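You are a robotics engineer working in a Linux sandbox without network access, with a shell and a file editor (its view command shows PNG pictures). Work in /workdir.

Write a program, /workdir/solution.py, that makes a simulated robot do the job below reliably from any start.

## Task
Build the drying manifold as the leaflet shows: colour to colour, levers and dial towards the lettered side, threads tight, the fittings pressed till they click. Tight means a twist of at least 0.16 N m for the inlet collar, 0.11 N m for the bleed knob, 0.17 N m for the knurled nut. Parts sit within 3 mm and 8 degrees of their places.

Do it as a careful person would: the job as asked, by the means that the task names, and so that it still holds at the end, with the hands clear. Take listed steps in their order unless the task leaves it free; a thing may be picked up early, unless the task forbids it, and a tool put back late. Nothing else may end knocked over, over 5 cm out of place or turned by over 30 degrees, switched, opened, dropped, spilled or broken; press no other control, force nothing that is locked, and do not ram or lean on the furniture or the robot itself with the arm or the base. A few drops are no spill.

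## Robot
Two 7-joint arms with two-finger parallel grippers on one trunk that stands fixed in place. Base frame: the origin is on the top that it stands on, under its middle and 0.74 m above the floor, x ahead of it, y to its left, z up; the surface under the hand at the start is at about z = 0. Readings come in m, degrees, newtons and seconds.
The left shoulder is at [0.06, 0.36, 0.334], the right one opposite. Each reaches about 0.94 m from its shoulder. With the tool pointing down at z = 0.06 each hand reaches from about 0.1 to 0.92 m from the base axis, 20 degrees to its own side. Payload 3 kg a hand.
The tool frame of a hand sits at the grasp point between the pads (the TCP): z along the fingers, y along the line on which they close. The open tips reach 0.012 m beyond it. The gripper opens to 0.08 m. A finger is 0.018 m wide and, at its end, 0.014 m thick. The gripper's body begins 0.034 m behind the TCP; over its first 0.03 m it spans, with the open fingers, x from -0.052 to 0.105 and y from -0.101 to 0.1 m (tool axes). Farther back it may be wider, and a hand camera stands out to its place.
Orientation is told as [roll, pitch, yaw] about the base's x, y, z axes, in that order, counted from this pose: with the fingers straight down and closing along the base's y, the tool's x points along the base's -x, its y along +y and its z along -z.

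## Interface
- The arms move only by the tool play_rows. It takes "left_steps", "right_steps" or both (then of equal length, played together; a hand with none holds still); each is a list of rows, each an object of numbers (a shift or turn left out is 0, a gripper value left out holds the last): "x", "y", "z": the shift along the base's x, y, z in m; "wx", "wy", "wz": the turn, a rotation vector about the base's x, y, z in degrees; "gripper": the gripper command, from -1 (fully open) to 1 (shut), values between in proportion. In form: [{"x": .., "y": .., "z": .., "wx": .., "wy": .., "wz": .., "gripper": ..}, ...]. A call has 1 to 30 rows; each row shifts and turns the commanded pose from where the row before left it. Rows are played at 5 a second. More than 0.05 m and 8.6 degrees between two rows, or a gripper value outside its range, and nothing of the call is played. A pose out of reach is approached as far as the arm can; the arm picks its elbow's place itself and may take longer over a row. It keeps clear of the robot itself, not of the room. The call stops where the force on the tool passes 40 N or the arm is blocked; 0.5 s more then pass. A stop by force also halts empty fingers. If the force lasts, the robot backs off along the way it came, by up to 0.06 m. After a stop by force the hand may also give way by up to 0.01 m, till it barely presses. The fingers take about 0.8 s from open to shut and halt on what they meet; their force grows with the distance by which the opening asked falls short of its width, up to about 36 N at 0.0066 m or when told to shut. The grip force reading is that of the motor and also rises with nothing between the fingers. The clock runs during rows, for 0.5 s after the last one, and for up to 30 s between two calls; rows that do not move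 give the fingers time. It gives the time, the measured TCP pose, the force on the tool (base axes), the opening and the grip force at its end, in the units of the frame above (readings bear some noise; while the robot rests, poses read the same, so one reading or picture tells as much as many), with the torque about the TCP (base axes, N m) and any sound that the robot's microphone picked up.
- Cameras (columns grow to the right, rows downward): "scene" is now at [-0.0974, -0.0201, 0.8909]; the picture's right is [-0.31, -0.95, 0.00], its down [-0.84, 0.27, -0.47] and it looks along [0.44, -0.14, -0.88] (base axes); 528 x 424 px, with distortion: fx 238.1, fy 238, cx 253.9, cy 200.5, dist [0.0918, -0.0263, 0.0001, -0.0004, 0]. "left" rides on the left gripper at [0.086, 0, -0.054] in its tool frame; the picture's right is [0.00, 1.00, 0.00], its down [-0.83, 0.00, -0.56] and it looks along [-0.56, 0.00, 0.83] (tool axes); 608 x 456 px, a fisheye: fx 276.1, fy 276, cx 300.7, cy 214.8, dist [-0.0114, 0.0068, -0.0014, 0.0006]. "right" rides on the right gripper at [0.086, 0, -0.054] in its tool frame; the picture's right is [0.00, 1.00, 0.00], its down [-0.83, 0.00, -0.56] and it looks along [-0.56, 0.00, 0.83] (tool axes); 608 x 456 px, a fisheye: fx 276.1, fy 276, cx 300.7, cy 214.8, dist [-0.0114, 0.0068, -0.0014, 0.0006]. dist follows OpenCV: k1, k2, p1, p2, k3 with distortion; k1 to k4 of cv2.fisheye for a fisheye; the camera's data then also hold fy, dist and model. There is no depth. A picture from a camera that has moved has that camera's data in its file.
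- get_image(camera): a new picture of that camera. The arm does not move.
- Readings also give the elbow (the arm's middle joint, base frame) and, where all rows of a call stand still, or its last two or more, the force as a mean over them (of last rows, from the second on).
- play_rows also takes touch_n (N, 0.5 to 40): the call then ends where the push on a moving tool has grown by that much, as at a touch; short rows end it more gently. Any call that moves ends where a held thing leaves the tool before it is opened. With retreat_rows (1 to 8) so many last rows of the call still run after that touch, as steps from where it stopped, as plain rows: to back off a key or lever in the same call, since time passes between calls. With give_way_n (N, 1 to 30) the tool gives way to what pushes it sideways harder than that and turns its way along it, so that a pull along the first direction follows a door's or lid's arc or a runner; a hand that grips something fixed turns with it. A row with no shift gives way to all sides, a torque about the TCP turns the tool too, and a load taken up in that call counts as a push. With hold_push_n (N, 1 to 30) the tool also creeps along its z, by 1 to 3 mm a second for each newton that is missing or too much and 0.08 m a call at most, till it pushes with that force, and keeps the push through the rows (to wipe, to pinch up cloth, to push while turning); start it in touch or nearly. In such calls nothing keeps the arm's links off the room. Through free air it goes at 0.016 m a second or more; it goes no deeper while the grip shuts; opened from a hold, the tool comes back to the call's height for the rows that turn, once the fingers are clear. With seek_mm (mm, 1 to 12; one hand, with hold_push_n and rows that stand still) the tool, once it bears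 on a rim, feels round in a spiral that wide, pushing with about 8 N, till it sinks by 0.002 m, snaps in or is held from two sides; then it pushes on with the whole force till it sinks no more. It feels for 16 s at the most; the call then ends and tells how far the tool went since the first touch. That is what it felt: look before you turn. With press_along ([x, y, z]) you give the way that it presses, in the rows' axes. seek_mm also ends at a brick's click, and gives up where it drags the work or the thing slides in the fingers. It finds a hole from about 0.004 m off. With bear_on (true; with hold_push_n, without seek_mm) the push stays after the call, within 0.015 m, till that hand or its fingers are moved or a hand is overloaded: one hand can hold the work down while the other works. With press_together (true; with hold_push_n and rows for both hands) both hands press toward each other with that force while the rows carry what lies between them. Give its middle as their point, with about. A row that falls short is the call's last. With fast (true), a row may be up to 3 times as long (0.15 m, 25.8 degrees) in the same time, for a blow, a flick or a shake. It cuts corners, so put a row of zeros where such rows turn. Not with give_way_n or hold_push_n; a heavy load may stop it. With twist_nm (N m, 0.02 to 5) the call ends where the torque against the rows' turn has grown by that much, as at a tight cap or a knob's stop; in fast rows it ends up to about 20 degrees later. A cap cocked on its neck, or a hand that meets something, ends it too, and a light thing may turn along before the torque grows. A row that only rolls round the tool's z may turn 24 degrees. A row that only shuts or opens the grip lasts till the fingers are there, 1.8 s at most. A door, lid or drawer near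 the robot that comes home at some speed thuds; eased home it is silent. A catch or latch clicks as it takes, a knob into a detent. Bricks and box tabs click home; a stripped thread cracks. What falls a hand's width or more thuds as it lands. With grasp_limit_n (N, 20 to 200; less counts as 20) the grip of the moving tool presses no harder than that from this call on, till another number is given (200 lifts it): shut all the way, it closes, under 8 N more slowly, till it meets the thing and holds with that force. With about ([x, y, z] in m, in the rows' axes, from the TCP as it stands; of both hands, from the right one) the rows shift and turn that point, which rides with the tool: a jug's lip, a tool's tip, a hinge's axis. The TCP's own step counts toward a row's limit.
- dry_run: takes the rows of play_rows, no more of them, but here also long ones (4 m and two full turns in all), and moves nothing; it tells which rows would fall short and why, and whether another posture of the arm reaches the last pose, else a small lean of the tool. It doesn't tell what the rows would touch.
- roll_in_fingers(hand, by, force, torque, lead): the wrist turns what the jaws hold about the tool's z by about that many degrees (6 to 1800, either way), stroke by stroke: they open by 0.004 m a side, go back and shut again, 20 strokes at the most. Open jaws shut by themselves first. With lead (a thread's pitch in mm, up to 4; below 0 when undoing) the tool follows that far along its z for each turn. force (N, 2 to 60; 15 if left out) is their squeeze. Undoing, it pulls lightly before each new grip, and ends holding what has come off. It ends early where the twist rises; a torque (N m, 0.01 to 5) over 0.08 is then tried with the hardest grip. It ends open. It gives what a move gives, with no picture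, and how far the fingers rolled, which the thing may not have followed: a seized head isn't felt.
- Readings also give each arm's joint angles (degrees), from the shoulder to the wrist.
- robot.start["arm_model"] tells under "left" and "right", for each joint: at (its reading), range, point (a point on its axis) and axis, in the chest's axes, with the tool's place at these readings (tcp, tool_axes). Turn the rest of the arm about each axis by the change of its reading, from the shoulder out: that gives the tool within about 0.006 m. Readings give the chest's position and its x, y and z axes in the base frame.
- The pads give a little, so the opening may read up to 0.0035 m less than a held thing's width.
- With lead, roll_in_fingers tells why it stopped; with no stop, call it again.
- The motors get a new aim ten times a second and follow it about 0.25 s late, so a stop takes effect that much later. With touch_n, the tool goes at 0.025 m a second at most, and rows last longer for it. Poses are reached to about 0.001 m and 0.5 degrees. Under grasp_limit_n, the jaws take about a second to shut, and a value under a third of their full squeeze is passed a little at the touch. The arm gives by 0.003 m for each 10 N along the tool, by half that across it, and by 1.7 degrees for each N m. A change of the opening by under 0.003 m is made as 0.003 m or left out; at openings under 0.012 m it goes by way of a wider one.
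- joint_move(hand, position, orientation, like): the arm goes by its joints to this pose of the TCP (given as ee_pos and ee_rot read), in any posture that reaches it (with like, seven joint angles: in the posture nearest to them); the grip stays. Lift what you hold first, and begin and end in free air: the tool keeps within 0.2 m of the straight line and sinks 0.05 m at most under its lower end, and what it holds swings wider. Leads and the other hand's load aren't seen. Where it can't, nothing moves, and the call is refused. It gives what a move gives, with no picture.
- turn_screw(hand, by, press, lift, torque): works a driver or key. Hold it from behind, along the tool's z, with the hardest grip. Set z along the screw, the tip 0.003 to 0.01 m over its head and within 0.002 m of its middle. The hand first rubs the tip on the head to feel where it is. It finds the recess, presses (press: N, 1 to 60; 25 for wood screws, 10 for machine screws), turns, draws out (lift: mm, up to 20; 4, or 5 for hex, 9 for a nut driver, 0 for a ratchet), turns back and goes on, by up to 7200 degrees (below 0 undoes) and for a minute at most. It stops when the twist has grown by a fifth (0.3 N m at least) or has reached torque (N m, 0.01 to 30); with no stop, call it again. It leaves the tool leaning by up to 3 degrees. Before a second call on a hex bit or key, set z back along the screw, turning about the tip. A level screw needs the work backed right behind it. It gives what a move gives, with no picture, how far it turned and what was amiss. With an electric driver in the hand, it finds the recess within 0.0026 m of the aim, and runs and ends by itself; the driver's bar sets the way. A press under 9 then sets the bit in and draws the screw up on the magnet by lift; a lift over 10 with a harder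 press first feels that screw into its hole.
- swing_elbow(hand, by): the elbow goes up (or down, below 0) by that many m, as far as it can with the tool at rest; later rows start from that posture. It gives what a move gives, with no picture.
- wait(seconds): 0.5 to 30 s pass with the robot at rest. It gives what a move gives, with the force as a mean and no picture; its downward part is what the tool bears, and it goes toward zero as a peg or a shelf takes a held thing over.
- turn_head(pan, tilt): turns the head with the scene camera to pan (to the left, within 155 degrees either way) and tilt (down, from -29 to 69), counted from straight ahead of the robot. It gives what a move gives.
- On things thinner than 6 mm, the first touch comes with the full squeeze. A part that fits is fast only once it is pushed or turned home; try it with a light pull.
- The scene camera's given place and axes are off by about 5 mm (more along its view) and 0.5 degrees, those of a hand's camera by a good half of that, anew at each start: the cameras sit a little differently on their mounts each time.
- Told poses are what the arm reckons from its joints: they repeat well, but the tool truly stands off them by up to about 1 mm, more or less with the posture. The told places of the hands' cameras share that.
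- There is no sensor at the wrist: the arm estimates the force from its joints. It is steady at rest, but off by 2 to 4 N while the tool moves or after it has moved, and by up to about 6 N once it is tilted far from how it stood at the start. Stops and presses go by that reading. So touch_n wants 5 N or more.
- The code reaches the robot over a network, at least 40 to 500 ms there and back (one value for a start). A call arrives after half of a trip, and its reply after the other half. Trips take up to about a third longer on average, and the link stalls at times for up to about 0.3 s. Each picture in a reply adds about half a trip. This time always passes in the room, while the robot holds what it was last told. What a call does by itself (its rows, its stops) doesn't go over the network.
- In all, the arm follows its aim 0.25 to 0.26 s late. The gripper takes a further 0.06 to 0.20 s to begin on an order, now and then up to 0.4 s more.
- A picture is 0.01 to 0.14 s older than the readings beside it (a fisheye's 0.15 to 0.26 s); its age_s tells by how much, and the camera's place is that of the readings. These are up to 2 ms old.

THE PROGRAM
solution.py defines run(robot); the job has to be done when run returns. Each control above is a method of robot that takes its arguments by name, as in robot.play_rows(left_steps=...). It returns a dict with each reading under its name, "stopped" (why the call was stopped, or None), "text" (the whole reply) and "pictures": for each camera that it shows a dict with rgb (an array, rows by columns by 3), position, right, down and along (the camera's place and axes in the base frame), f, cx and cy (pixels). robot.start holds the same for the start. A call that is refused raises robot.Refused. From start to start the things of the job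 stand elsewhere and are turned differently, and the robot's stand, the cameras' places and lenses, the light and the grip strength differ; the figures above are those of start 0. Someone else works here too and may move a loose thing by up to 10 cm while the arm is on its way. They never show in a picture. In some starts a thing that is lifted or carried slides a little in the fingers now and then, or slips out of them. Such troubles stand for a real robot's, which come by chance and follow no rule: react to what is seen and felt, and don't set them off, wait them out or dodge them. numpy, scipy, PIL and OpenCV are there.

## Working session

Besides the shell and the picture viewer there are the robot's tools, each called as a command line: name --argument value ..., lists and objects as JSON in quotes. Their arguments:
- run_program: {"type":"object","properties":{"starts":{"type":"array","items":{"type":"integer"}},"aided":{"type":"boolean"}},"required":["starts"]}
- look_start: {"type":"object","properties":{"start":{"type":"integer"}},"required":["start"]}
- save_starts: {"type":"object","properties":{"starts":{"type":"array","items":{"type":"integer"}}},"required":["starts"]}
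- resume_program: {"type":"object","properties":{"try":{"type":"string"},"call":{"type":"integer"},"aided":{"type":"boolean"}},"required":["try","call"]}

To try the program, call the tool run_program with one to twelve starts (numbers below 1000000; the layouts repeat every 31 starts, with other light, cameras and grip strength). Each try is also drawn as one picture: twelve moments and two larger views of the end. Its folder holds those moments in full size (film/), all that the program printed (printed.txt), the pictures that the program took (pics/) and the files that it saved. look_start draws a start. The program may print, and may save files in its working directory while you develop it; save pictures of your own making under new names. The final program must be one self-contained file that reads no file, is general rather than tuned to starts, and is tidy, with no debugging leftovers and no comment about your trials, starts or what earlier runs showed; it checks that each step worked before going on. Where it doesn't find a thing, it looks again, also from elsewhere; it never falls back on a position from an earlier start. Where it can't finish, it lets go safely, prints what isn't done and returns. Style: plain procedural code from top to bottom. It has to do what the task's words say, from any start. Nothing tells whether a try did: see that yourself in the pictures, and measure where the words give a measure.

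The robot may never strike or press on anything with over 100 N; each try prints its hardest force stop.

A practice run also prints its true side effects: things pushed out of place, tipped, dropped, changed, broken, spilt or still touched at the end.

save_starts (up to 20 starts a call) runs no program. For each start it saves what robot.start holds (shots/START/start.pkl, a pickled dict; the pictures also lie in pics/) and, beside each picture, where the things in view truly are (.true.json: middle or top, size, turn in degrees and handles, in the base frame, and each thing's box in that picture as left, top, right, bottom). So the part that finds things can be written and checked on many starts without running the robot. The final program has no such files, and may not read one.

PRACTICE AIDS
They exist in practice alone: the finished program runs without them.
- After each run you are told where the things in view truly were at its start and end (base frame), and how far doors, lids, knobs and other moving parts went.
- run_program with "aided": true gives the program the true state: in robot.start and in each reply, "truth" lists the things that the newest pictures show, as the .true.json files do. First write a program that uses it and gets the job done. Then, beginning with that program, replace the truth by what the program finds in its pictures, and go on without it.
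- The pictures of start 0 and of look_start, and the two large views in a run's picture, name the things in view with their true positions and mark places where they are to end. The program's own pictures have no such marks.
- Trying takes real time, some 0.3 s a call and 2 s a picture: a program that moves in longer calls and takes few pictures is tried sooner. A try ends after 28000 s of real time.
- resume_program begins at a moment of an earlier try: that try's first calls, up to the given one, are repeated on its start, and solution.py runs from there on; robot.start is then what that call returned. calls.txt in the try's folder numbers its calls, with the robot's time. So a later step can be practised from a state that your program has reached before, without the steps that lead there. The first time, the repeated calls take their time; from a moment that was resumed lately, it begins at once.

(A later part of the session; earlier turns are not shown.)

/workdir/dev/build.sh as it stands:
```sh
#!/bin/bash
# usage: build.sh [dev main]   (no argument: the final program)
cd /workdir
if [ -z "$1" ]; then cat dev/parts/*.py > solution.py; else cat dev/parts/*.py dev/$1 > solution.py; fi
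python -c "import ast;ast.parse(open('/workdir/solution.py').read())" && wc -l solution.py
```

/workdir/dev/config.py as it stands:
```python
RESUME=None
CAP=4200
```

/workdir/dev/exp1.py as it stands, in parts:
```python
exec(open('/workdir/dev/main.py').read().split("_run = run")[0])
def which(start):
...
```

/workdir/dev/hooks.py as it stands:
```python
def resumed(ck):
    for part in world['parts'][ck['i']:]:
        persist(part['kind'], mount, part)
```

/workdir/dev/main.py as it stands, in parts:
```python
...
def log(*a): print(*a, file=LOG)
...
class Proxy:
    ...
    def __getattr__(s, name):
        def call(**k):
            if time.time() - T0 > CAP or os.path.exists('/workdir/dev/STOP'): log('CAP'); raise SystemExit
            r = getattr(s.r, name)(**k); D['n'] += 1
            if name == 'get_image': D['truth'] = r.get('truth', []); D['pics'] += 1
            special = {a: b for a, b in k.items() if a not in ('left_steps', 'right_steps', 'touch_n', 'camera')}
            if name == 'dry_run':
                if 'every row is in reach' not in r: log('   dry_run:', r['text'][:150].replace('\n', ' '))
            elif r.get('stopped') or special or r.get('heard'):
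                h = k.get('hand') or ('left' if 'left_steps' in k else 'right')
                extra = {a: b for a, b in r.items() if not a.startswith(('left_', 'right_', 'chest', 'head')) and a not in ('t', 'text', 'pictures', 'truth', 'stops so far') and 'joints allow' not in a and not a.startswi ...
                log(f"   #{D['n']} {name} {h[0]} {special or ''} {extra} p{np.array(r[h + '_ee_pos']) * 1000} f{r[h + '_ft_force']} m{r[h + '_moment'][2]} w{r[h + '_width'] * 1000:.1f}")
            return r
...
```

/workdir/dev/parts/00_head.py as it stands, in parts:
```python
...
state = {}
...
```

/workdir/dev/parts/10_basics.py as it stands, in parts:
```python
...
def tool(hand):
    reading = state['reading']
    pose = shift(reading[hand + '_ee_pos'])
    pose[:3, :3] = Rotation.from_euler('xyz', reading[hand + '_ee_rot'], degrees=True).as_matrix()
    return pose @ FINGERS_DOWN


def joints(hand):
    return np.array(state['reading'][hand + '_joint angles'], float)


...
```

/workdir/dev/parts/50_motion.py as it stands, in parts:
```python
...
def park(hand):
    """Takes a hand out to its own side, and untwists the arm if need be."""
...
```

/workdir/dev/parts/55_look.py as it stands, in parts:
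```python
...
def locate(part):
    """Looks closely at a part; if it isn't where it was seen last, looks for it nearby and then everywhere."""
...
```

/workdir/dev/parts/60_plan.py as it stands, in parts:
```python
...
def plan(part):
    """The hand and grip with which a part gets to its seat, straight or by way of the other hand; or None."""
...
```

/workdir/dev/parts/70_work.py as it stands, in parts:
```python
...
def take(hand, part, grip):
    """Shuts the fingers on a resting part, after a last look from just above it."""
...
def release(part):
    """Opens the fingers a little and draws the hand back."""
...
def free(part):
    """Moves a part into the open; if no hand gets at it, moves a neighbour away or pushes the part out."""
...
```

run_program --starts '[130,137,147,149,151,152,153,124,125,129,134,135]' --aided true

```text
start 130: the program ran to its end; ended at 1441 s after 1109 calls; force stops 0; side effects: none; picture: runs/029_start130/film.png
truly, at the start (base frame, m): manifold block middle [0.405, -0.28, 0.04], turned -90.0 degrees; pleated filter middle [0.587, 0.009, 0.021], turned 100.0 degrees; hanging eye middle [0.266, -0.346, 0.037], turned 173.0 degrees; inlet collar middle [0.473, 0.005, 0.034], turned -90.0 degrees; knurled nut middle [0.241, -0.503, 0.019], turned -15.0 degrees; knurled nut middle [0.144, -0.435, 0.01], turned 110.0 degrees; bleed knob middle [0.338, -0.574, 0.026], turned -90.0 degrees; pressure gauge middle [0.498, -0.489, 0.018], turned 95.0 degrees; blanking stopper middle [0.235, 0.003, 0.019], turned 114.0 degrees; blanking stopper middle [0.545, -0.044, 0.01], turned 50.0 degrees; red valve middle [0.261, -0.052, 0.017], turned 43.0 degrees; blue valve middle [0.465, -0.092, 0.017], turned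 -72.0 degrees; yellow valve middle [0.271, -0.253, 0.017], turned -71.0 degrees; green valve middle [0.389, -0.094, 0.036], turned -90.0 degrees; red hose tail middle [0.393, -0.574, 0.035], turned -90.0 degrees; blue hose tail middle [0.338, -0.47, 0.035], turned -90.0 degrees
truly, at the end (base frame, m): manifold block middle [0.405, -0.28, 0.04], turned -90.0 degrees; pleated filter middle [0.432, -0.167, 0.054], turned 37.0 degrees; hanging eye middle [0.432, -0.272, 0.077], turned -89.0 degrees; inlet collar middle [0.432, -0.168, 0.074], turned -87.0 degrees; knurled nut middle [0.241, -0.503, 0.019], turned -16.0 degrees; knurled nut middle [0.144, -0.435, 0.01], turned 110.0 degrees; bleed knob middle [0.338, -0.574, 0.026], turned -90.0 degrees; pressure gauge middle [0.498, -0.489, 0.018], turned 95.0 degrees; blanking stopper middle [0.234, 0.004, 0.019], turned 148.0 degrees; blanking stopper middle [0.572, -0.033, 0.01], turned 2.0 degrees; red valve middle [0.261, -0.052, 0.017], turned 43.0 degrees; blue valve middle [0.465, -0.092, 0.017], turned -71.0 degrees; yellow valve middle [0.271, -0.253, 0.017], turned -71.0 degrees; green valve middle [0.389, -0.094, 0.036], turned -90.0 degrees; red hose tail middle [0.393, -0.574, 0.035], turned -90.0 degrees; blue hose tail middle [0.338, -0.47, 0.035], turned -90.0 degrees
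nut: the fingers met something
nut: no hand can get at it
nut: no hand can get at it
nut: no hand can get at it
nut: no hand can get at it
nut: no hand can get at it
nut: no hand can get at it
filter: it is no longer there
nut: no hand can get at it
nut: no hand can get at it
nut: no hand can get at it
nut: no hand can get at it
nut: no hand can get at it
nut: no hand can get at it
nut: no hand can get at it
Not done: nut, nut, knob, gauge, stopper, stopper, red valve, blue valve, yellow valve, green valve, red tail, blue tail, yellow tail, green tail

start 137: the program ran to its end; ended at 3483 s after 1622 calls; force stops 1, the hardest at 40 N; side effects: none; picture: runs/029_start137/film.png
truly, at the start (base frame, m): manifold block middle [0.405, -0.28, 0.04], turned -90.0 degrees; pleated filter middle [0.57, -0.005, 0.021], turned 4.0 degrees; hanging eye middle [0.258, -0.28, 0.037], turned -90.0 degrees; inlet collar middle [0.473, 0.005, 0.034], turned -90.0 degrees; knurled nut middle [0.202, -0.497, 0.019], turned -175.0 degrees; knurled nut middle [0.251, -0.405, 0.019], turned -75.0 degrees; bleed knob middle [0.338, -0.574, 0.026], turned -90.0 degrees; pressure gauge middle [0.393, -0.522, 0.045], turned -90.0 degrees; blanking stopper middle [0.296, -0.039, 0.019], turned -55.0 degrees; blanking stopper middle [0.494, -0.058, 0.019], turned 176.0 degrees; red valve middle [0.268, -0.09, 0.017], turned 69.0 degrees; blue valve middle [0.389, 0.01, 0.036], turned -90.0 degrees; yellow valve middle [0.221, 0.006, 0.017], turned 105.0 degrees; green valve middle [0.542, 0.028, 0.008], turned -1.0 degrees; red hose tail middle [0.428, -0.493, 0.017], turned -169.0 degrees; blue hose tail middle [0.439, -0.572, 0.017], turned -89.0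 degrees
truly, at the end (base frame, m): manifold block middle [0.401, -0.28, 0.04], turned -90.0 degrees; hanging eye middle [0.429, -0.273, 0.077], turned 91.0 degrees; inlet collar middle [0.428, -0.168, 0.074], turned -82.0 degrees; knurled nut middle [0.429, -0.314, 0.064], turned 108.0 degrees; knurled nut middle [0.428, -0.23, 0.064], turned 158.0 degrees; bleed knob middle [0.429, -0.406, 0.05], turned -102.0 degrees; pressure gauge middle [0.429, -0.358, 0.069], turned -90.0 degrees; blanking stopper middle [0.363, -0.352, 0.05], turned -103.0 degrees; blanking stopper middle [0.362, -0.256, 0.05], turned -60.0 degrees; red valve middle [0.358, -0.161, 0.06], turned -88.0 degrees; blue valve middle [0.358, -0.208, 0.06], turned -89.0 degrees; yellow valve middle [0.359, -0.304, 0.06], turned -92.0 degrees; green valve middle [0.359, -0.4, 0.06], turned -87.0 degrees; red hose tail middle [0.362, -0.16, 0.094], turned -101.0 degrees; blue hose tail middle [0.363, -0.208, 0.094], turned -41.0 degrees; yellow hose tail middle [0.363, -0.304, 0.094], turned -78.0 degrees
filter: it is no longer there
nut: out of reach
nut: stopped on the way
The manifold is built.

start 147: the program ran to its end; ended at 2736 s after 1623 calls; force stops 2, the hardest at 40 N; side effects: none; picture: runs/029_start147/film.png
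truly, at the start (base frame, m): manifold block middle [0.405, -0.18, 0.04], turned -90.0 degrees; pleated filter middle [0.478, 0.025, 0.03], turned -90.0 degrees; hanging eye middle [0.279, -0.325, 0.037], turned 55.0 degrees; inlet collar middle [0.525, 0.097, 0.034], turned -105.0 degrees; knurled nut middle [0.212, -0.195, 0.019], turned 110.0 degrees; knurled nut middle [0.205, -0.35, 0.019], turned 47.0 degrees; bleed knob middle [0.44, -0.457, 0.022], turned -48.0 degrees; pressure gauge middle [0.487, -0.479, 0.018], turned 115.0 degrees; blanking stopper middle [0.316, -0.2, 0.019], turned 170.0 degrees; blanking stopper middle [0.428, 0.051, 0.019], turned 105.0 degrees; red valve middle [0.243, 0.059, 0.017], turned -78.0 degrees; blue valve middle [0.389, 0.11, 0.036], turned -90.0 degrees; yellow valve middle [0.28, -0.058, 0.017], turned 54.0 degrees; green valve middle [0.389, 0.006, 0.036], turned -90.0 degrees; red hose tail middle [0.429, -0.381, 0.017], turned 154.0 degrees; blue hose tail middle [0.493, -0.109, 0.017], turned 87.0 degrees
truly, at the end (base frame, m): manifold block middle [0.405, -0.179, 0.04], turned -90.0 degrees; hanging eye middle [0.434, -0.172, 0.077], turned -91.0 degrees; inlet collar middle [0.433, -0.067, 0.074], turned -77.0 degrees; knurled nut middle [0.433, -0.129, 0.064], turned -9.0 degrees; knurled nut middle [0.433, -0.213, 0.064], turned -62.0 degrees; bleed knob middle [0.432, -0.305, 0.05], turned -36.0 degrees; pressure gauge middle [0.433, -0.257, 0.069], turned -90.0 degrees; blanking stopper middle [0.367, -0.155, 0.05], turned -81.0 degrees; blanking stopper middle [0.367, -0.251, 0.05], turned -98.0 degrees; red valve middle [0.363, -0.059, 0.06], turned -89.0 degrees; blue valve middle [0.363, -0.107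, 0.06], turned -91.0 degrees; yellow valve middle [0.363, -0.203, 0.06], turned -88.0 degrees; green valve middle [0.362, -0.299, 0.06], turned -91.0 degrees; red hose tail middle [0.367, -0.059, 0.094], turned 152.0 degrees; blue hose tail middle [0.367, -0.107, 0.094], turned -97.0 degrees; yellow hose tail middle [0.367, -0.203, 0.094], turned -79.0 degrees
collar: the fingers met something
gauge: stopped on the way
red valve: stopped on the way
The manifold is built.

start 149: the program ran to its end; ended at 3080 s after 1513 calls; force stops 0; side effects: none; picture: runs/029_start149/film.png
truly, at the start (base frame, m): manifold block middle [0.405, -0.18, 0.04], turned -90.0 degrees; pleated filter middle [0.486, 0.067, 0.03], turned 139.0 degrees; hanging eye middle [0.235, -0.506, 0.036], turned 62.0 degrees; inlet collar middle [0.591, 0.109, 0.025], turned 83.0 degrees; knurled nut middle [0.141, -0.063, 0.01], turned 172.0 degrees; knurled nut middle [0.117, -0.175, 0.01], turned -126.0 degrees; bleed knob middle [0.435, -0.476, 0.022], turned 62.0 degrees; pressure gauge middle [0.393, -0.422, 0.045], turned -90.0 degrees; blanking stopper middle [0.298, 0.075, 0.019], turned 178.0 degrees; blanking stopper middle [0.495, -0.038, 0.019], turned 39.0 degrees; red valve middle [0.284, -0.007, 0.017], turned 167.0 degrees; blue valve middle [0.442, 0.125, 0.017], turned 16.0 degrees; yellow valve middle [0.243, 0.076, 0.017], turned -59.0 degrees; green valve middle [0.433, 0.012, 0.017], turned 8.0 degrees; red hose tail middle [0.393, -0.474, 0.035], turned -90.0 degrees; blue hose tail middle [0.449, -0.389, 0.017], turned -86.0 degrees
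truly, at the end (base frame, m): manifold block middle [0.405, -0.18, 0.04], turned -90.0 degrees; hanging eye middle [0.433, -0.171, 0.077], turned 90.0 degrees; inlet collar middle [0.433, -0.068, 0.074], turned 137.0 degrees; knurled nut middle [0.432, -0.214, 0.064], turned 166.0 degrees; knurled nut middle [0.433, -0.13, 0.064], turned 118.0 degrees; bleed knob middle [0.432, -0.306, 0.05], turned 114.0 degrees; pressure gauge middle [0.432, -0.258, 0.069], turned -90.0 degrees; blanking stopper middle [0.367, -0.156, 0.05], turned -100.0 degrees; blanking stopper middle [0.366, -0.252, 0.05], turned -102.0 degrees; red valve middle [0.363, -0.059, 0.06], turned -90.0 degrees; blue valve middle [0.363, -0.108, 0.06], turned -88.0 degrees; yellow valve middle [0.362, -0.203, 0.06], turned -91.0 degrees; green valve middle [0.435, 0.01, 0.017], turned 11.0 degrees; red hose tail middle [0.394, -0.474, 0.035], turned -90.0 degrees; blue hose tail middle [0.45, -0.389, 0.018], turned -86.0 degrees; yellow hose tail middle [0.495, -0.415, 0.018], turned 109.0 degrees
green valve: no hand can get at it
green valve: no hand can get at it
green valve: no hand can get at it
green valve: no hand can get at it
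green valve: no hand can get at it
green valve: no hand can get at it
green valve: no hand can get at it
filter: it is no longer there
green valve: no hand can get at it
green valve: no hand can get at it
green valve: no hand can get at it
green valve: no hand can get at it
green valve: no hand can get at it
green valve: no hand can get at it
green valve: no hand can get at it
Not done: green valve, red tail, blue tail, yellow tail, green tail

start 151: the program ran to its end; ended at 600 s after 390 calls; force stops 0; side effects: mf hanger is still touched; picture: runs/029_start151/film.png
truly, at the start (base frame, m): manifold block middle [0.405, -0.18, 0.04], turned -90.0 degrees; pleated filter middle [0.478, 0.025, 0.03], turned -90.0 degrees; hanging eye middle [0.2, -0.452, 0.037], turned -133.0 degrees; inlet collar middle [0.473, 0.105, 0.034], turned -90.0 degrees; knurled nut middle [0.142, -0.267, 0.01], turned 35.0 degrees; knurled nut middle [0.233, -0.273, 0.019], turned -173.0 degrees; bleed knob middle [0.439, -0.477, 0.022], turned -92.0 degrees; pressure gauge middle [0.483, -0.409, 0.018], turned -18.0 degrees; blanking stopper middle [0.292, 0.108, 0.019], turned -144.0 degrees; blanking stopper middle [0.425, 0.053, 0.019], turned 170.0 degrees; red valve middle [0.229, 0.086, 0.017], turned 85.0 degrees; blue valve middle [0.389, 0.11, 0.036], turned -90.0 degrees; yellow valve middle [0.265, -0.04, 0.017], turned -170.0 degrees; green valve middle [0.54, 0.088, 0.014], turned 71.0 degrees; red hose tail middle [0.446, -0.367, 0.017], turned 166.0 degrees; blue hose tail middle [0.338, -0.37, 0.035], turned -90.0 degrees
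truly, at the end (base frame, m): manifold block middle [0.405, -0.18, 0.04], turned -90.0 degrees; pleated filter middle [0.432, -0.068, 0.054], turned -80.0 degrees; hanging eye middle [0.332, -0.68, 0.334], turned 60.0 degrees; inlet collar middle [0.432, -0.068, 0.074], turned -81.0 degrees; knurled nut middle [0.142, -0.267, 0.01], turned 35.0 degrees; knurled nut middle [0.233, -0.273, 0.019], turned -173.0 degrees; bleed knob middle [0.439, -0.477, 0.022], turned -92.0 degrees; pressure gauge middle [0.483, -0.409, 0.018], turned -18.0 degrees; blanking stopper middle [0.292, 0.107, 0.019], turned -144.0 degrees; blanking stopper middle [0.236, 0.025, 0.019], turned 170.0 degrees; red valve middle [0.229, 0.086, 0.017], turned 85.0 degrees; blue valve middle [0.389, 0.11, 0.036], turned -90.0 degrees; yellow valve middle [0.265, -0.04, 0.017], turned -170.0 degrees; green valve middle [0.54, 0.088, 0.014], turned 72.0 degrees; red hose tail middle [0.446, -0.368, 0.018], turned 166.0 degrees; blue hose tail middle [0.338, -0.37, 0.035], turned -90.0 degrees
eye: it found no way there; nothing moved
eye: it found no way there; nothing moved
eye: it found no way there; nothing moved
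eye: it found no way there; nothing moved
eye: it found no way there; nothing moved
eye: it found no way there; nothing moved
eye: it found no way there; nothing moved
letting go: it found no way there; nothing moved
letting go: it found no way there; nothing moved
letting go: it found no way there; nothing moved
letting go: it found no way there; nothing moved
letting go: it found no way there; nothing moved
letting go: it found no way there; nothing moved
letting go: it found no way there; nothing moved
Not done: eye, nut, nut, knob, gauge, stopper, stopper, red valve, blue valve, yellow valve, green valve, red tail, blue tail, yellow tail, green tail

start 152: the program ran to its end; ended at 3620 s after 1877 calls; force stops 1, the hardest at 40 N; side effects: none; picture: runs/029_start152/film.png
truly, at the start (base frame, m): manifold block middle [0.405, -0.28, 0.04], turned -90.0 degrees; pleated filter middle [0.576, 0.004, 0.018], turned -94.0 degrees; hanging eye middle [0.265, -0.229, 0.037], turned 152.0 degrees; inlet collar middle [0.473, 0.005, 0.034], turned -90.0 degrees; knurled nut middle [0.216, -0.49, 0.019], turned -122.0 degrees; knurled nut middle [0.19, -0.359, 0.019], turned 57.0 degrees; bleed knob middle [0.338, -0.574, 0.026], turned -90.0 degrees; pressure gauge middle [0.487, -0.479, 0.018], turned -33.0 degrees; blanking stopper middle [0.275, -0.084, 0.019], turned -149.0 degrees; blanking stopper middle [0.393, -0.042, 0.026], turned -90.0 degrees; red valve middle [0.273, 0.029, 0.017], turned 173.0 degrees; blue valve middle [0.389, 0.01, 0.036], turned -90.0 degrees; yellow valve middle [0.292, -0.16, 0.017], turned 151.0 degrees; green valve middle [0.454, -0.103, 0.017], turned -51.0 degrees; red hose tail middle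 [0.435, -0.556, 0.017], turned 127.0 degrees; blue hose tail middle [0.338, -0.47, 0.035], turned -90.0 degrees
truly, at the end (base frame, m): manifold block middle [0.401, -0.279, 0.04], turned -91.0 degrees; hanging eye middle [0.43, -0.271, 0.077], turned 89.0 degrees; inlet collar middle [0.431, -0.168, 0.074], turned -69.0 degrees; knurled nut middle [0.429, -0.314, 0.064], turned 130.0 degrees; knurled nut middle [0.43, -0.23, 0.064], turned -96.0 degrees; bleed knob middle [0.428, -0.406, 0.05], turned -79.0 degrees; pressure gauge middle [0.428, -0.358, 0.069], turned -91.0 degrees; blanking stopper middle [0.364, -0.255, 0.05], turned -10.0 degrees; blanking stopper middle [0.362, -0.351, 0.05], turned -53.0 degrees; red valve middle [0.361, -0.159, 0.06], turned -91.0 degrees; blue valve middle [0.36, -0.207, 0.06], turned -87.0 degrees; yellow valve middle [0.359, -0.303, 0.06], turned -93.0 degrees; green valve middle [0.358, -0.399, 0.06], turned -87.0 degrees; red hose tail middle [0.365, -0.159, 0.094], turned -101.0 degrees; blue hose tail middle [0.364, -0.207, 0.094], turned -92.0 degrees; yellow hose tail middle [0.363, -0.303, 0.094], turned -74.0 degrees
nut: it left the fingers
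nut: out of reach
stopper: stopped on the way
red valve: it does not face the lettered side
green valve: it does not face the lettered side
The manifold is built.

start 153: the program ran to its end; ended at 2595 s after 1572 calls; force stops 3, the hardest at 47 N; side effects: none; picture: runs/029_start153/film.png
truly, at the start (base frame, m): manifold block middle [0.39, -0.176, 0.04], turned -93.0 degrees; pleated filter middle [0.446, 0.018, 0.03], turned -91.0 degrees; hanging eye middle [0.258, -0.18, 0.037], turned -90.0 degrees; inlet collar middle [0.473, 0.105, 0.034], turned -90.0 degrees; knurled nut middle [0.253, -0.033, 0.019], turned 131.0 degrees; knurled nut middle [0.193, -0.2, 0.019], turned -163.0 degrees; bleed knob middle [0.338, -0.474, 0.026], turned -90.0 degrees; pressure gauge middle [0.448, -0.475, 0.018], turned 56.0 degrees; blanking stopper middle [0.297, 0.067, 0.019], turned -88.0 degrees; blanking stopper middle [0.495, -0.084, 0.019], turned 152.0 degrees; red valve middle [0.273, -0.076, 0.017], turned 60.0 degrees; blue valve middle [0.551, 0.064, 0.008], turned -24.0 degrees; yellow valve middle [0.247, 0.085, 0.017], turned -19.0 degrees; green valve middle [0.389, 0.006, 0.036], turned -90.0 degrees; red hose tail middle [0.439, -0.375, 0.017], turned -180.0 degrees; blue hose tail middle [0.464, -0.43, 0.017], turned 62.0 degrees
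truly, at the end (base frame, m): manifold block middle [0.386, -0.173, 0.04], turned -94.0 degrees; pleated filter middle [0.421, -0.063, 0.054], turned -142.0 degrees; hanging eye middle [0.414, -0.166, 0.077], turned -94.0 degrees; inlet collar middle [0.421, -0.063, 0.074], turned -92.0 degrees; knurled nut middle [0.417, -0.125, 0.064], turned 79.0 degrees; knurled nut middle [0.411, -0.209, 0.064], turned 141.0 degrees; bleed knob middle [0.405, -0.301, 0.05], turned -55.0 degrees; pressure gauge middle [0.408, -0.253, 0.069], turned -94.0 degrees; blanking stopper middle [0.343, -0.243, 0.05], turned 77.0 degrees; blanking stopper middle [0.349, -0.147, 0.05], turned -131.0 degrees; red valve middle [0.351, -0.051, 0.06], turned -94.0 degrees; blue valve middle [0.348, -0.099, 0.06], turned -94.0 degrees; yellow valve middle [0.342, -0.194, 0.06], turned -94.0 degrees; green valve middle [0.336, -0.29, 0.06], turned -97.0 degrees; red hose tail middle [0.355, -0.051, 0.094], turned 144.0 degrees; blue hose tail middle [0.352, -0.099, 0.094], turned -105.0 degrees
red valve: it does not face the lettered side
blue valve: it does not face the lettered side
green tail: the fingers met something
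green tail: the fingers met something
green tail: the fingers met something
green tail: the fingers met something
green tail: the fingers met something
green tail: the fingers met something
green tail: the fingers met something
Not done: green tail

start 124: the program ran to its end; ended at 2918 s after 1699 calls; force stops 0; side effects: none; picture: runs/029_start124/film.png
truly, at the start (base frame, m): manifold block middle [0.405, -0.18, 0.04], turned -90.0 degrees; pleated filter middle [0.548, 0.116, 0.021], turned -157.0 degrees; hanging eye middle [0.263, -0.113, 0.037], turned -69.0 degrees; inlet collar middle [0.473, 0.105, 0.034], turned -90.0 degrees; knurled nut middle [0.173, -0.135, 0.013], turned -90.0 degrees; knurled nut middle [0.221, -0.283, 0.019], turned 31.0 degrees; bleed knob middle [0.338, -0.474, 0.026], turned -90.0 degrees; pressure gauge middle [0.435, -0.488, 0.018], turned 25.0 degrees; blanking stopper middle [0.29, 0.033, 0.019], turned -121.0 degrees; blanking stopper middle [0.446, 0.006, 0.019], turned 9.0 degrees; red valve middle [0.254, 0.128, 0.017], turned 49.0 degrees; blue valve middle [0.389, 0.11, 0.036], turned -90.0 degrees; yellow valve middle [0.285, -0.021, 0.017], turned -15.0 degrees; green valve middle [0.544, 0.075, 0.012], turned 155.0 degrees; red hose tail middle [0.467, -0.366, 0.017], turned 93.0 degrees; blue hose tail middle [0.499, -0.214, 0.017], turned 173.0 degrees
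truly, at the end (base frame, m): manifold block middle [0.404, -0.179, 0.04], turned -90.0 degrees; hanging eye middle [0.431, -0.17, 0.077], turned -90.0 degrees; inlet collar middle [0.432, -0.067, 0.074], turned -77.0 degrees; knurled nut middle [0.432, -0.213, 0.064], turned 52.0 degrees; knurled nut middle [0.432, -0.129, 0.064], turned 98.0 degrees; bleed knob middle [0.432, -0.305, 0.05], turned -78.0 degrees; pressure gauge middle [0.432, -0.257, 0.069], turned -90.0 degrees; blanking stopper middle [0.366, -0.155, 0.05], turned -63.0 degrees; blanking stopper middle [0.366, -0.251, 0.05], turned 32.0 degrees; red valve middle [0.362, -0.059, 0.06], turned -87.0 degrees; blue valve middle [0.362, -0.107, 0.06], turned -93.0 degrees; yellow valve middle [0.362, -0.203, 0.06], turned -90.0 degrees; green valve middle [0.362, -0.299, 0.06], turned -91.0 degrees; red hose tail middle [0.366, -0.059, 0.094], turned -103.0 degrees; blue hose tail middle [0.366, -0.107, 0.094], turned -102.0 degrees; yellow hose tail middle [0.366, -0.203, 0.094], turned -102.0 degrees
The manifold is built.

start 125: the program ran to its end; ended at 3229 s after 1603 calls; force stops 0; side effects: none; picture: runs/029_start125/film.png
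truly, at the start (base frame, m): manifold block middle [0.405, 0.02, 0.04], turned -90.0 degrees; pleated filter middle [0.478, 0.225, 0.03], turned -90.0 degrees; hanging eye middle [0.26, -0.054, 0.037], turned 177.0 degrees; inlet collar middle [0.55, 0.305, 0.03], turned -94.0 degrees; knurled nut middle [0.192, -0.196, 0.019], turned -31.0 degrees; knurled nut middle [0.139, -0.099, 0.01], turned 159.0 degrees; bleed knob middle [0.496, -0.226, 0.022], turned 118.0 degrees; pressure gauge middle [0.42, -0.274, 0.042], turned -170.0 degrees; blanking stopper middle [0.295, 0.212, 0.019], turned -126.0 degrees; blanking stopper middle [0.436, 0.206, 0.019], turned -82.0 degrees; red valve middle [0.308, 0.013, 0.017], turned 24.0 degrees; blue valve middle [0.389, 0.31, 0.036], turned -90.0 degrees; yellow valve middle [0.268, 0.12, 0.017], turned 109.0 degrees; green valve middle [0.501, 0.043, 0.017], turned -109.0 degrees; red hose tail middle [0.44, -0.181, 0.017], turned 167.0 degrees; blue hose tail middle [0.338, -0.308, 0.009], turned 178.0 degrees
truly, at the end (base frame, m): manifold block middle [0.405, 0.019, 0.04], turned -90.0 degrees; hanging eye middle [0.434, 0.027, 0.077], turned 90.0 degrees; inlet collar middle [0.433, 0.131, 0.074], turned -70.0 degrees; knurled nut middle [0.433, 0.069, 0.064], turned 144.0 degrees; knurled nut middle [0.433, -0.015, 0.064], turned -168.0 degrees; bleed knob middle [0.432, -0.107, 0.05], turned 130.0 degrees; pressure gauge middle [0.433, -0.059, 0.069], turned -90.0 degrees; blanking stopper middle [0.367, -0.053, 0.05], turned -101.0 degrees; blanking stopper middle [0.367, 0.043, 0.05], turned 106.0 degrees; red valve middle [0.363, 0.139, 0.06], turned -87.0 degrees; blue valve middle [0.363, 0.091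, 0.06], turned -90.0 degrees; yellow valve middle [0.363, -0.004, 0.06], turned -90.0 degrees; green valve middle [0.363, -0.101, 0.06], turned -91.0 degrees; red hose tail middle [0.366, 0.139, 0.094], turned -173.0 degrees; blue hose tail middle [0.367, 0.091, 0.094], turned -68.0 degrees; yellow hose tail middle [0.367, -0.003, 0.094], turned -56.0 degrees
red tail: stopped on the way
The manifold is built.

start 129: the program ran to its end; ended at 2567 s after 1536 calls; force stops 0; side effects: none; picture: runs/029_start129/film.png
truly, at the start (base frame, m): manifold block middle [0.405, -0.18, 0.04], turned -90.0 degrees; pleated filter middle [0.453, 0.024, 0.03], turned 139.0 degrees; hanging eye middle [0.258, -0.18, 0.037], turned -90.0 degrees; inlet collar middle [0.473, 0.105, 0.034], turned -90.0 degrees; knurled nut middle [0.156, -0.094, 0.01], turned -105.0 degrees; knurled nut middle [0.212, -0.223, 0.019], turned 143.0 degrees; bleed knob middle [0.338, -0.474, 0.026], turned -90.0 degrees; pressure gauge middle [0.49, -0.45, 0.018], turned 104.0 degrees; blanking stopper middle [0.308, -0.051, 0.019], turned 31.0 degrees; blanking stopper middle [0.503, -0.171, 0.019], turned 99.0 degrees; red valve middle [0.314, -0.242, 0.017], turned -97.0 degrees; blue valve middle [0.58, 0.089, 0.008], turned -166.0 degrees; yellow valve middle [0.256, 0.076, 0.017], turned -157.0 degrees; green valve middle [0.389, 0.006, 0.036], turned -90.0 degrees; red hose tail middle [0.502, -0.225, 0.017], turned 143.0 degrees; blue hose tail middle [0.509, -0.358, 0.017], turned 92.0 degrees
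truly, at the end (base frame, m): manifold block middle [0.404, -0.18, 0.04], turned -90.0 degrees; hanging eye middle [0.433, -0.173, 0.077], turned -91.0 degrees; inlet collar middle [0.433, -0.068, 0.074], turned -84.0 degrees; knurled nut middle [0.432, -0.214, 0.064], turned 25.0 degrees; knurled nut middle [0.433, -0.13, 0.064], turned -50.0 degrees; bleed knob middle [0.431, -0.306, 0.05], turned -77.0 degrees; pressure gauge middle [0.432, -0.258, 0.069], turned -91.0 degrees; blanking stopper middle [0.366, -0.155, 0.05], turned 103.0 degrees; blanking stopper middle [0.366, -0.251, 0.05], turned -147.0 degrees; red valve middle [0.363, -0.059, 0.06], turned -89.0 degrees; blue valve middle [0.363, -0.107, 0.06], turned -90.0 degrees; yellow valve middle [0.362, -0.203, 0.06], turned -91.0 degrees; green valve middle [0.361, -0.299, 0.06], turned -93.0 degrees; red hose tail middle [0.368, -0.059, 0.094], turned -80.0 degrees; blue hose tail middle [0.367, -0.108, 0.094], turned -79.0 degrees; yellow hose tail middle [0.366, -0.203, 0.094], turned -169.0 degrees
nut: the fingers did not close on it
yellow tail: it is no longer there
The manifold is built.

start 134: the program ran to its end; ended at 3138 s after 1757 calls; force stops 0; side effects: none; picture: runs/029_start134/film.png
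truly, at the start (base frame, m): manifold block middle [0.405, -0.18, 0.04], turned -90.0 degrees; pleated filter middle [0.462, 0.016, 0.03], turned 31.0 degrees; hanging eye middle [0.295, -0.246, 0.037], turned -97.0 degrees; inlet collar middle [0.473, 0.105, 0.034], turned -90.0 degrees; knurled nut middle [0.228, -0.053, 0.019], turned 111.0 degrees; bleed knob middle [0.335, -0.546, 0.013], turned -167.0 degrees; pressure gauge middle [0.438, -0.385, 0.018], turned -16.0 degrees; blanking stopper middle [0.262, 0.001, 0.019], turned 86.0 degrees; blanking stopper middle [0.545, 0.125, 0.01], turned 130.0 degrees; red valve middle [0.304, -0.002, 0.033], turned 111.0 degrees; blue valve middle [0.441, 0.059, 0.017], turned 83.0 degrees; yellow valve middle [0.274, 0.118, 0.017], turned 126.0 degrees; green valve middle [0.495, -0.184, 0.017], turned -148.0 degrees; red hose tail middle [0.442, -0.442, 0.017], turned -167.0 degrees; blue hose tail middle [0.338, -0.37, 0.035], turned -90.0 degrees; yellow hose tail middle [0.502, -0.134, 0.017], turned 140.0 degrees
truly, at the end (base frame, m): manifold block middle [0.402, -0.179, 0.04], turned -90.0 degrees; hanging eye middle [0.431, -0.172, 0.077], turned -90.0 degrees; inlet collar middle [0.431, -0.067, 0.074], turned -81.0 degrees; knurled nut middle [0.431, -0.129, 0.064], turned -5.0 degrees; knurled nut middle [0.43, -0.213, 0.064], turned 41.0 degrees; bleed knob middle [0.43, -0.305, 0.05], turned 91.0 degrees; pressure gauge middle [0.43, -0.257, 0.069], turned -90.0 degrees; blanking stopper middle [0.364, -0.251, 0.05], turned -110.0 degrees; blanking stopper middle [0.364, -0.155, 0.05], turned -100.0 degrees; red valve middle [0.361, -0.059, 0.06], turned -90.0 degrees; blue valve middle [0.361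, -0.107, 0.06], turned -91.0 degrees; yellow valve middle [0.36, -0.203, 0.06], turned -90.0 degrees; green valve middle [0.36, -0.299, 0.06], turned -91.0 degrees; red hose tail middle [0.365, -0.059, 0.094], turned -80.0 degrees; blue hose tail middle [0.365, -0.107, 0.094], turned -91.0 degrees; yellow hose tail middle [0.364, -0.203, 0.094], turned -81.0 degrees
nut: the fingers met something
nut: it is no longer there
red valve: it does not face the lettered side
blue tail: stopped on the way
blue tail: stopped on the way
blue tail: stopped on the way
blue tail: stopped on the way
The manifold is built.

start 135: the program ran to its end; ended at 3374 s after 1801 calls; force stops 1, the hardest at 40 N; side effects: none; picture: runs/029_start135/film.png
truly, at the start (base frame, m): manifold block middle [0.405, -0.18, 0.04], turned -90.0 degrees; pleated filter middle [0.59, 0.068, 0.021], turned -91.0 degrees; hanging eye middle [0.227, 0.049, 0.037], turned -84.0 degrees; inlet collar middle [0.473, 0.105, 0.034], turned -90.0 degrees; knurled nut middle [0.166, -0.153, 0.01], turned -18.0 degrees; knurled nut middle [0.21, -0.069, 0.019], turned -21.0 degrees; bleed knob middle [0.448, -0.479, 0.022], turned 155.0 degrees; pressure gauge middle [0.503, -0.146, 0.018], turned -77.0 degrees; blanking stopper middle [0.279, 0.041, 0.019], turned -171.0 degrees; blanking stopper middle [0.555, 0.117, 0.01], turned 78.0 degrees; red valve middle [0.285, 0.082, 0.017], turned 6.0 degrees; blue valve middle [0.389, 0.11, 0.036], turned -90.0 degrees; yellow valve middle [0.302, -0.02, 0.018], turned -19.0 degrees; green valve middle [0.473, 0.039, 0.017], turned -113.0 degrees; red hose tail middle [0.393, -0.474, 0.035], turned -90.0 degrees; blue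 hose tail middle [0.338, -0.37, 0.035], turned -90.0 degrees
truly, at the end (base frame, m): manifold block middle [0.406, -0.178, 0.04], turned -90.0 degrees; hanging eye middle [0.435, -0.171, 0.077], turned 90.0 degrees; inlet collar middle [0.434, -0.066, 0.074], turned -93.0 degrees; knurled nut middle [0.434, -0.212, 0.064], turned 155.0 degrees; knurled nut middle [0.434, -0.128, 0.064], turned 142.0 degrees; bleed knob middle [0.434, -0.304, 0.05], turned -168.0 degrees; pressure gauge middle [0.434, -0.256, 0.069], turned -91.0 degrees; blanking stopper middle [0.368, -0.25, 0.05], turned -102.0 degrees; blanking stopper middle [0.368, -0.154, 0.05], turned -170.0 degrees; red valve middle [0.365, -0.058, 0.06], turned -89.0 degrees; blue valve middle [0.364, -0.106, 0.06], turned -88.0 degrees; yellow valve middle [0.364, -0.202, 0.06], turned -88.0 degrees; green valve middle [0.364, -0.298, 0.06], turned -86.0 degrees; red hose tail middle [0.369, -0.058, 0.094], turned -87.0 degrees; blue hose tail middle [0.369, -0.106, 0.094], turned -59.0 degrees; yellow hose tail middle [0.368, -0.201, 0.094], turned -60.0 degrees
stopper: the fingers did not close on it
red valve: it does not face the lettered side
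blue tail: the fingers met something
blue tail: the fingers met something
blue tail: it found no way there; nothing moved
blue tail: the fingers met something
blue tail: the fingers met something
blue tail: the fingers met something
green valve: it does not face the lettered side
The manifold is built.
```

```bash
cd /workdir; python dev/lg.py 029_start151 | tail -32 | head -14 | cut -c1-250; grep -n "dry_run" runs/029_start151/log.txt | tail -24 | cut -c1-200 | head -8; echo; python dev/lg.py 029_start153 | grep -A60 "mount 16" | head -34 | cut -c1-220
```

```text
 File solution.py, line 1839, in persist
 recover()
 ~~~~~~~^^
 File solution.py, line 1828, in recover
 put_down(held_by(hand))
 ~~~~~~~~^^^^^^^^^^^^^^^
 File solution.py, line 1925, in g
 r = f(*a, **k)
 File solution.py, line 1521, in put_down
 travel(hand, raised(goal, 0.04), None, [goal])
 ~~~~~~^^^^^^^^^^^^^^^^^^^^^^^^^^^^^^^^^^^^^^^^
 File solution.py, line 951, in travel
 park(hand)
 ~~~~^^^^^^
5:   dry_run: right hand would fall short: row 7 (row 7: the arm would meet the robot's body; short by 0.025 m and 0.0 degrees; no clear posture reaches the last po
6:   dry_run: right hand would fall short: row 6 (row 6: the arm would meet the robot's body; short by 0.023 m and 0.0 degrees; no clear posture reaches the last po
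7:   dry_run: right hand would fall short: row 6 (row 6: the arm would meet the robot's body; short by 0.02 m and 0.0 degrees; no clear posture reaches the last pos
8:   dry_run: right hand would fall short: row 6 (row 6: the arm would meet the robot's body; short by 0.024 m and 0.0 degrees; no clear posture reaches the last po
9:   dry_run: right hand would fall short: row 6 (row 6: the arm would meet the robot's body; short by 0.025 m and 0.0 degrees; no clear posture reaches the last po
10:   dry_run: right hand would fall short: row 7 (row 7: the arm would meet the robot's body; short by 0.042 m and 0.0 degrees; no clear posture reaches the last po
11:   dry_run: right hand would fall short: row 6 (row 6: the arm would meet the robot's body; short by 0.017 m and 0.0 degrees; no clear posture reaches the last po
12:   dry_run: right hand would fall short: row 7 (row 7: the arm would meet the robot's body; short by 0.034 m and 0.0 degrees; no clear posture reaches the last po

== mount 16 green tail call 1335 t 2255 real 2407
 confirm green tail pic140 n2 0.71 at [338.5 -420.9 35.] tilt 0
 take green tail right top w12 o26 cost 0.0 lean 0
!! green tail: the fingers met something
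== mount 16 green tail call 1358 t 2288 real 2425
 confirm green tail pic143 n2 0.72 at [338.6 -420.8 35.] tilt 0
 take green tail right top w12 o26 cost 1.0 lean 0
!! green tail: the fingers met something
 #1386 joint_move r hand: right, position: [0.33, -0.68, 0.33], orientation: [0, 0, -30], like: [-20.0, -25.0, -28.0, 142.0, -13.0, 61.0, -9.0] p[330.6 -680. 329.8] f[-0.1, 0.7, -0.4] w25.7
== mount 16 green tail call 1386 t 2328 real 2450
 confirm green tail pic146 n2 0.69 at [338.7 -421. 35.] tilt 0
 take green tail right top w12 o26 cost 2.0 lean 0
!! green tail: the fingers met something
== mount 16 green tail call 1410 t 2362 real 2467
 confirm green tail pic149 n2 0.73 at [338.6 -421. 35.] tilt 0
 take green tail right top w12 o26 cost 3.0 lean 0
!! green tail: the fingers met something
 #1436 joint_move r hand: right, position: [0.33, -0.68, 0.33], orientation: [0, 0, -30], like: [-20.0, -25.0, -28.0, 142.0, -13.0, 61.0, -9.0] p[330.5 -680. 330.1] f[-1.3, -0.5, -0.1] w26.4
survey [green valve 0.48] t 2462 real 2558
== mount 16 green tail call 1487 t 2462 real 2558
 confirm green tail pic169 n2 0.70 at [338.8 -420.9 35.] tilt 0
 take green tail right top w12 o26 cost 4.0 lean 0
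!! green tail: the fingers met something
== mount 16 green tail call 1510 t 2520 real 2582
 confirm green tail pic172 n2 0.72 at [338.7 -420.8 35.] tilt 0
 take green tail right top w12 o26 cost 9.0 lean 0
!! green tail: the fingers met something
 #1538 joint_move r hand: right, position: [0.33, -0.68, 0.33], orientation: [0, 0, -30], like: [-20.0, -25.0, -28.0, 142.0, -13.0, 61.0, -9.0] p[330.2 -680.5 329.9] f[-2.2, 0.4, 1.5] w25.7
== mount 16 green tail call 1538 t 2559 real 2606
 confirm green tail pic175 n2 0.69 at [338.6 -420.9 35.] tilt 0
   (10 dry)
 take green tail right top w12 o26 cost 10.0 lean 0
!! green tail: the fingers met something
!! Not done: green tail
```

```bash
cd /workdir && python dev/lg.py 029_start149 | head -22 | cut -c1-200; grep -m6 "dry_run" runs/029_start149/log.txt | cut -c1-200; echo; python dev/lg.py 029_start130 | sed -n '1,60p' | grep -B8 -A8 "nut: the fingers met" | cut -c1-220
```

```text
survey [] t 90 real 634
 confirm green valve pic19 n2 0.69 at [433.2 11.1 17.5] tilt 90 err [0.2 -0.9 0.5] tt 90
== free 12 green valve call 74 t 152 real 697
 confirm filter pic21 n2 0.62 at [485.9 67.1 30.] tilt 0 err [-0.1 0.1 -0.] tt 0
 take filter left top w36 o50 cost 0.0 lean 0
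 taken pic22 w34.7
 put down filter w34.7
 #101 l row 4: touch p[235.9 -54.5 47.6] f[-0.4, 0.0, 1.1] w34.7
 release rise -24.2
 #110 joint_move l hand: left, position: [0.33, 0.68, 0.33], orientation: [0, 0, 30], like: [-20.0, -25.0, -28.0, 142.0, -13.0, 61.0, -9.0] p[330. 679.8 330.1] f[-0.1, -0.2, 0.9] w79.9
 confirm green valve pic24 n2 0.70 at [433.2 11.4 17.5] tilt 90 err [0.2 -0.6 0.5] tt 90
== free 12 green valve call 113 t 234 real 771
 confirm stopper pic26 n2 0.82 at [495.5 -38. 18.9] tilt 90 err [0.5 -0. -0.1] tt 90
 take stopper right any w26 o40 cost 3.0 lean 0
 taken pic27 w23.1
 put down stopper w23.1
 #142 r row 3: touch p[234.7 10.4 22.6] f[-0.9, 0.8, 2.3] w23.1
 release rise -17.9
 confirm green valve pic29 n2 0.68 at [433.2 11.3 17.5] tilt 90 err [0.2 -0.7 0.5] tt 90
== free 12 green valve call 154 t 320 real 843
 confirm blue valve pic31 n2 0.73 at [442.1 125.8 17.5] tilt 90 err [0.1 0.8 0.5] tt 90
 take blue valve left any w50 o64 cost 4.3 lean 15
   dry_run: left hand would fall short: row 5, 6, 7, 8, 9 (row 5: the arm would meet the other arm; short by 0.006 m and 12.0 degrees; no clear posture reaches th

   (9 dry)
 confirm nut pic19 n2 0.68 at [143.9 -435.2 9.6] tilt 0 err [-0.1 -0.2 -0.4] tt 0
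   (6 dry)
== free 3 nut call 82 t 118 real 674
   (13 dry)
 #103 joint_move r hand: right, position: [0.33, -0.68, 0.33], orientation: [0, 0, -30], like: [-20.0, -25.0, -28.0, 142.0, -13.0, 61.0, -9.0] p[330. -680.3 329.9] f[-0.4, -1.7, 1.4] w80.0
 confirm nut pic21 n2 0.73 at [240.2 -502.2 18.6] tilt 0 err [-0.8 0.8 -0.4] tt 0
 take nut right top w25 o39 cost 1.2 lean 15
!! nut: the fingers met something
   (9 dry)
 confirm nut pic24 n2 0.64 at [143.9 -435.1 9.6] tilt 0 err [-0.1 -0.1 -0.4] tt 0
   (8 dry)
== free 3 nut call 146 t 186 real 745
   (17 dry)
!! nut: no hand can get at it
   (10 dry)
 confirm nut pic26 n2 0.67 at [143.7 -435.1 9.6] tilt 0 err [-0.3 -0.1 -0.4] tt 0
```

```bash
cd /workdir && grep -v "^  File\|^    \|^Traceback" runs/029_start151/log.txt | awk '/found no way/{c++} c<2' | tail -9 | cut -c1-260; grep -n "dry_run" runs/029_start151/log.txt | sed -n '9,14p' | cut -c1-200; grep -n -B3 -A3 joint_move runs/029_start151/calls.txt | sed -n '1,40p' | cut -c1-100 | head -24; echo; grep -A6 "mount 16" runs/029_start153/log.txt | head -8 | cut -c1-250; ls runs/029_start153/pics | tail -3
```

```text
  put down eye w37.8
   #288 play_rows r  {'stopped': "stopped in row 4 (right hand): the force on the tool changed by as much as was asked; the commanded pose now lies on the row's line, as far along as the tool got", 'stopped in row 4 (right hand)': "the force on the tool change
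  release rise -40.1
 confirm eye pic40 n2 0.72 at [ 199.8 -451.9   36.9] tilt 0 err [-0.2  0.1 -0.1] true tilt 0 yaw 137 true 137.0
== free 2 eye call 298 t 490 real 976
 take eye right foot w38 o52 cost 3.5 lean 30
  taken pic41 w37.8
  put down eye w37.8
!! eye: it found no way there; nothing moved
11:   dry_run: right hand would fall short: row 6 (row 6: the arm would meet the robot's body; short by 0.017 m and 0.0 degrees; no clear posture reaches the last po
12:   dry_run: right hand would fall short: row 7 (row 7: the arm would meet the robot's body; short by 0.034 m and 0.0 degrees; no clear posture reaches the last po
28:   dry_run: right hand would fall short: row 7 (row 7: the arm would meet the robot's body; short by 0.022 m and 0.0 degrees; another posture of the arm reaches t
29:   dry_run: right hand would fall short: row 7 (row 7: the arm would meet the robot's body; short by 0.022 m and 0.0 degrees; another posture of the arm reaches t
30:   dry_run: right hand would fall short: row 7 (row 7: the arm would meet the robot's body; short by 0.022 m and 0.0 degrees; another posture of the arm reaches t
31:   dry_run: right hand would fall short: row 7 (row 7: the arm would meet the robot's body; short by 0.022 m and 0.0 degrees; another posture of the arm reaches t

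== mount 16 green tail call 1335 t 2255 real 2407
 confirm green tail pic140 n2 0.71 at [ 338.5 -420.9   35. ] tilt 0
 take green tail right top w12 o26 cost 0.0 lean 0
!! green tail: the fingers met something
== mount 16 green tail call 1358 t 2288 real 2425
 confirm green tail pic143 n2 0.72 at [ 338.6 -420.8   35. ] tilt 0
   dry_run: right hand would fall short: row 6 (row 6: the arm would meet the robot's body; short by 0.021 m and 0.0 degrees; another posture of the arm reaches t
   dry_run: right hand would fall short: row 7 (row 7: the arm would meet the robot's body; short by 0.021 m and 0.0 degrees; another posture of the arm reaches t
983_left.png
989_left.json
989_left.png
```

```bash
cd /workdir && python - <<'EOF'
s=open('dev/main.py').read()
s=s.replace("""            elif r.get('stopped') or special or r.get('heard'):""","""            elif 'fell short' in r.get('text', '') or 'fall short' in r.get('text', '') or 'short by' in r.get('text', ''):
                h = k.get('hand') or ('left' if 'left_steps' in k else 'right')
                log(f"   #{D['n']} SHORT {h[0]} p{np.array(r[h + '_ee_pos']) * 1000} q{np.array(r[h + '_joint angles']).round()}", [l[:200] for l in r['text'].split('\\n') if 'short' in l][:1])
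            elif r.get('stopped') or special or r.get('heard'):""")
s=s.replace("r = getattr(s.r, name)(**k); D['n'] += 1","if name == 'joint_move': log('   joints before', joints(k['hand']).round(), tool(k['hand'])[:3, 3] * 1000)\n            r = getattr(s.r, name)(**k); D['n'] += 1")
open('dev/main.py','w').write(s)
EOF
cat > dev/exp_body.py <<'EOF'
def go(k, P, robot):
    def mv(h, path, opening=None, **o):
        ok = _move(h, path, opening, **o)
        log('  move', h[0], ok, o, tool(h)[:3, 3] * 1000, 'goal', path[-1][:3, 3] * 1000, joints(h).round(), '' if ok else state['reading']['text'][:300].replace('\n', ' | '))
        return ok
    _move = move
    globals()['move'] = mv
    if k == 29:
        p = P[16]
        try:
            locate(p); h, g = plan(p); take(h, p, g); release(p)
        except Setback as e: log('setback', e)
        h = 'right'
        r = robot.swing_elbow(hand=h, by=-0.1); state['reading'] = r; log('swung', joints(h).round(), r[h + '_elbow'])
        park(h)
    if k == 27:
        p = P[2]
        for _ in range(3):
            try:
                locate(p); free(p)
            except Exception as e:
                log('setback', e); break
        h = 'right'
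        r = robot.swing_elbow(hand=h, by=0.3); state['reading'] = r; log('swung', joints(h).round(), r[h + '_elbow'], r['text'][:200])
go(k, P, robot)
EOF
echo -e "RESUME=None\nCAP=500" > dev/config.py; dev/build.sh exp1.py
```

```text
1895 solution.py
```

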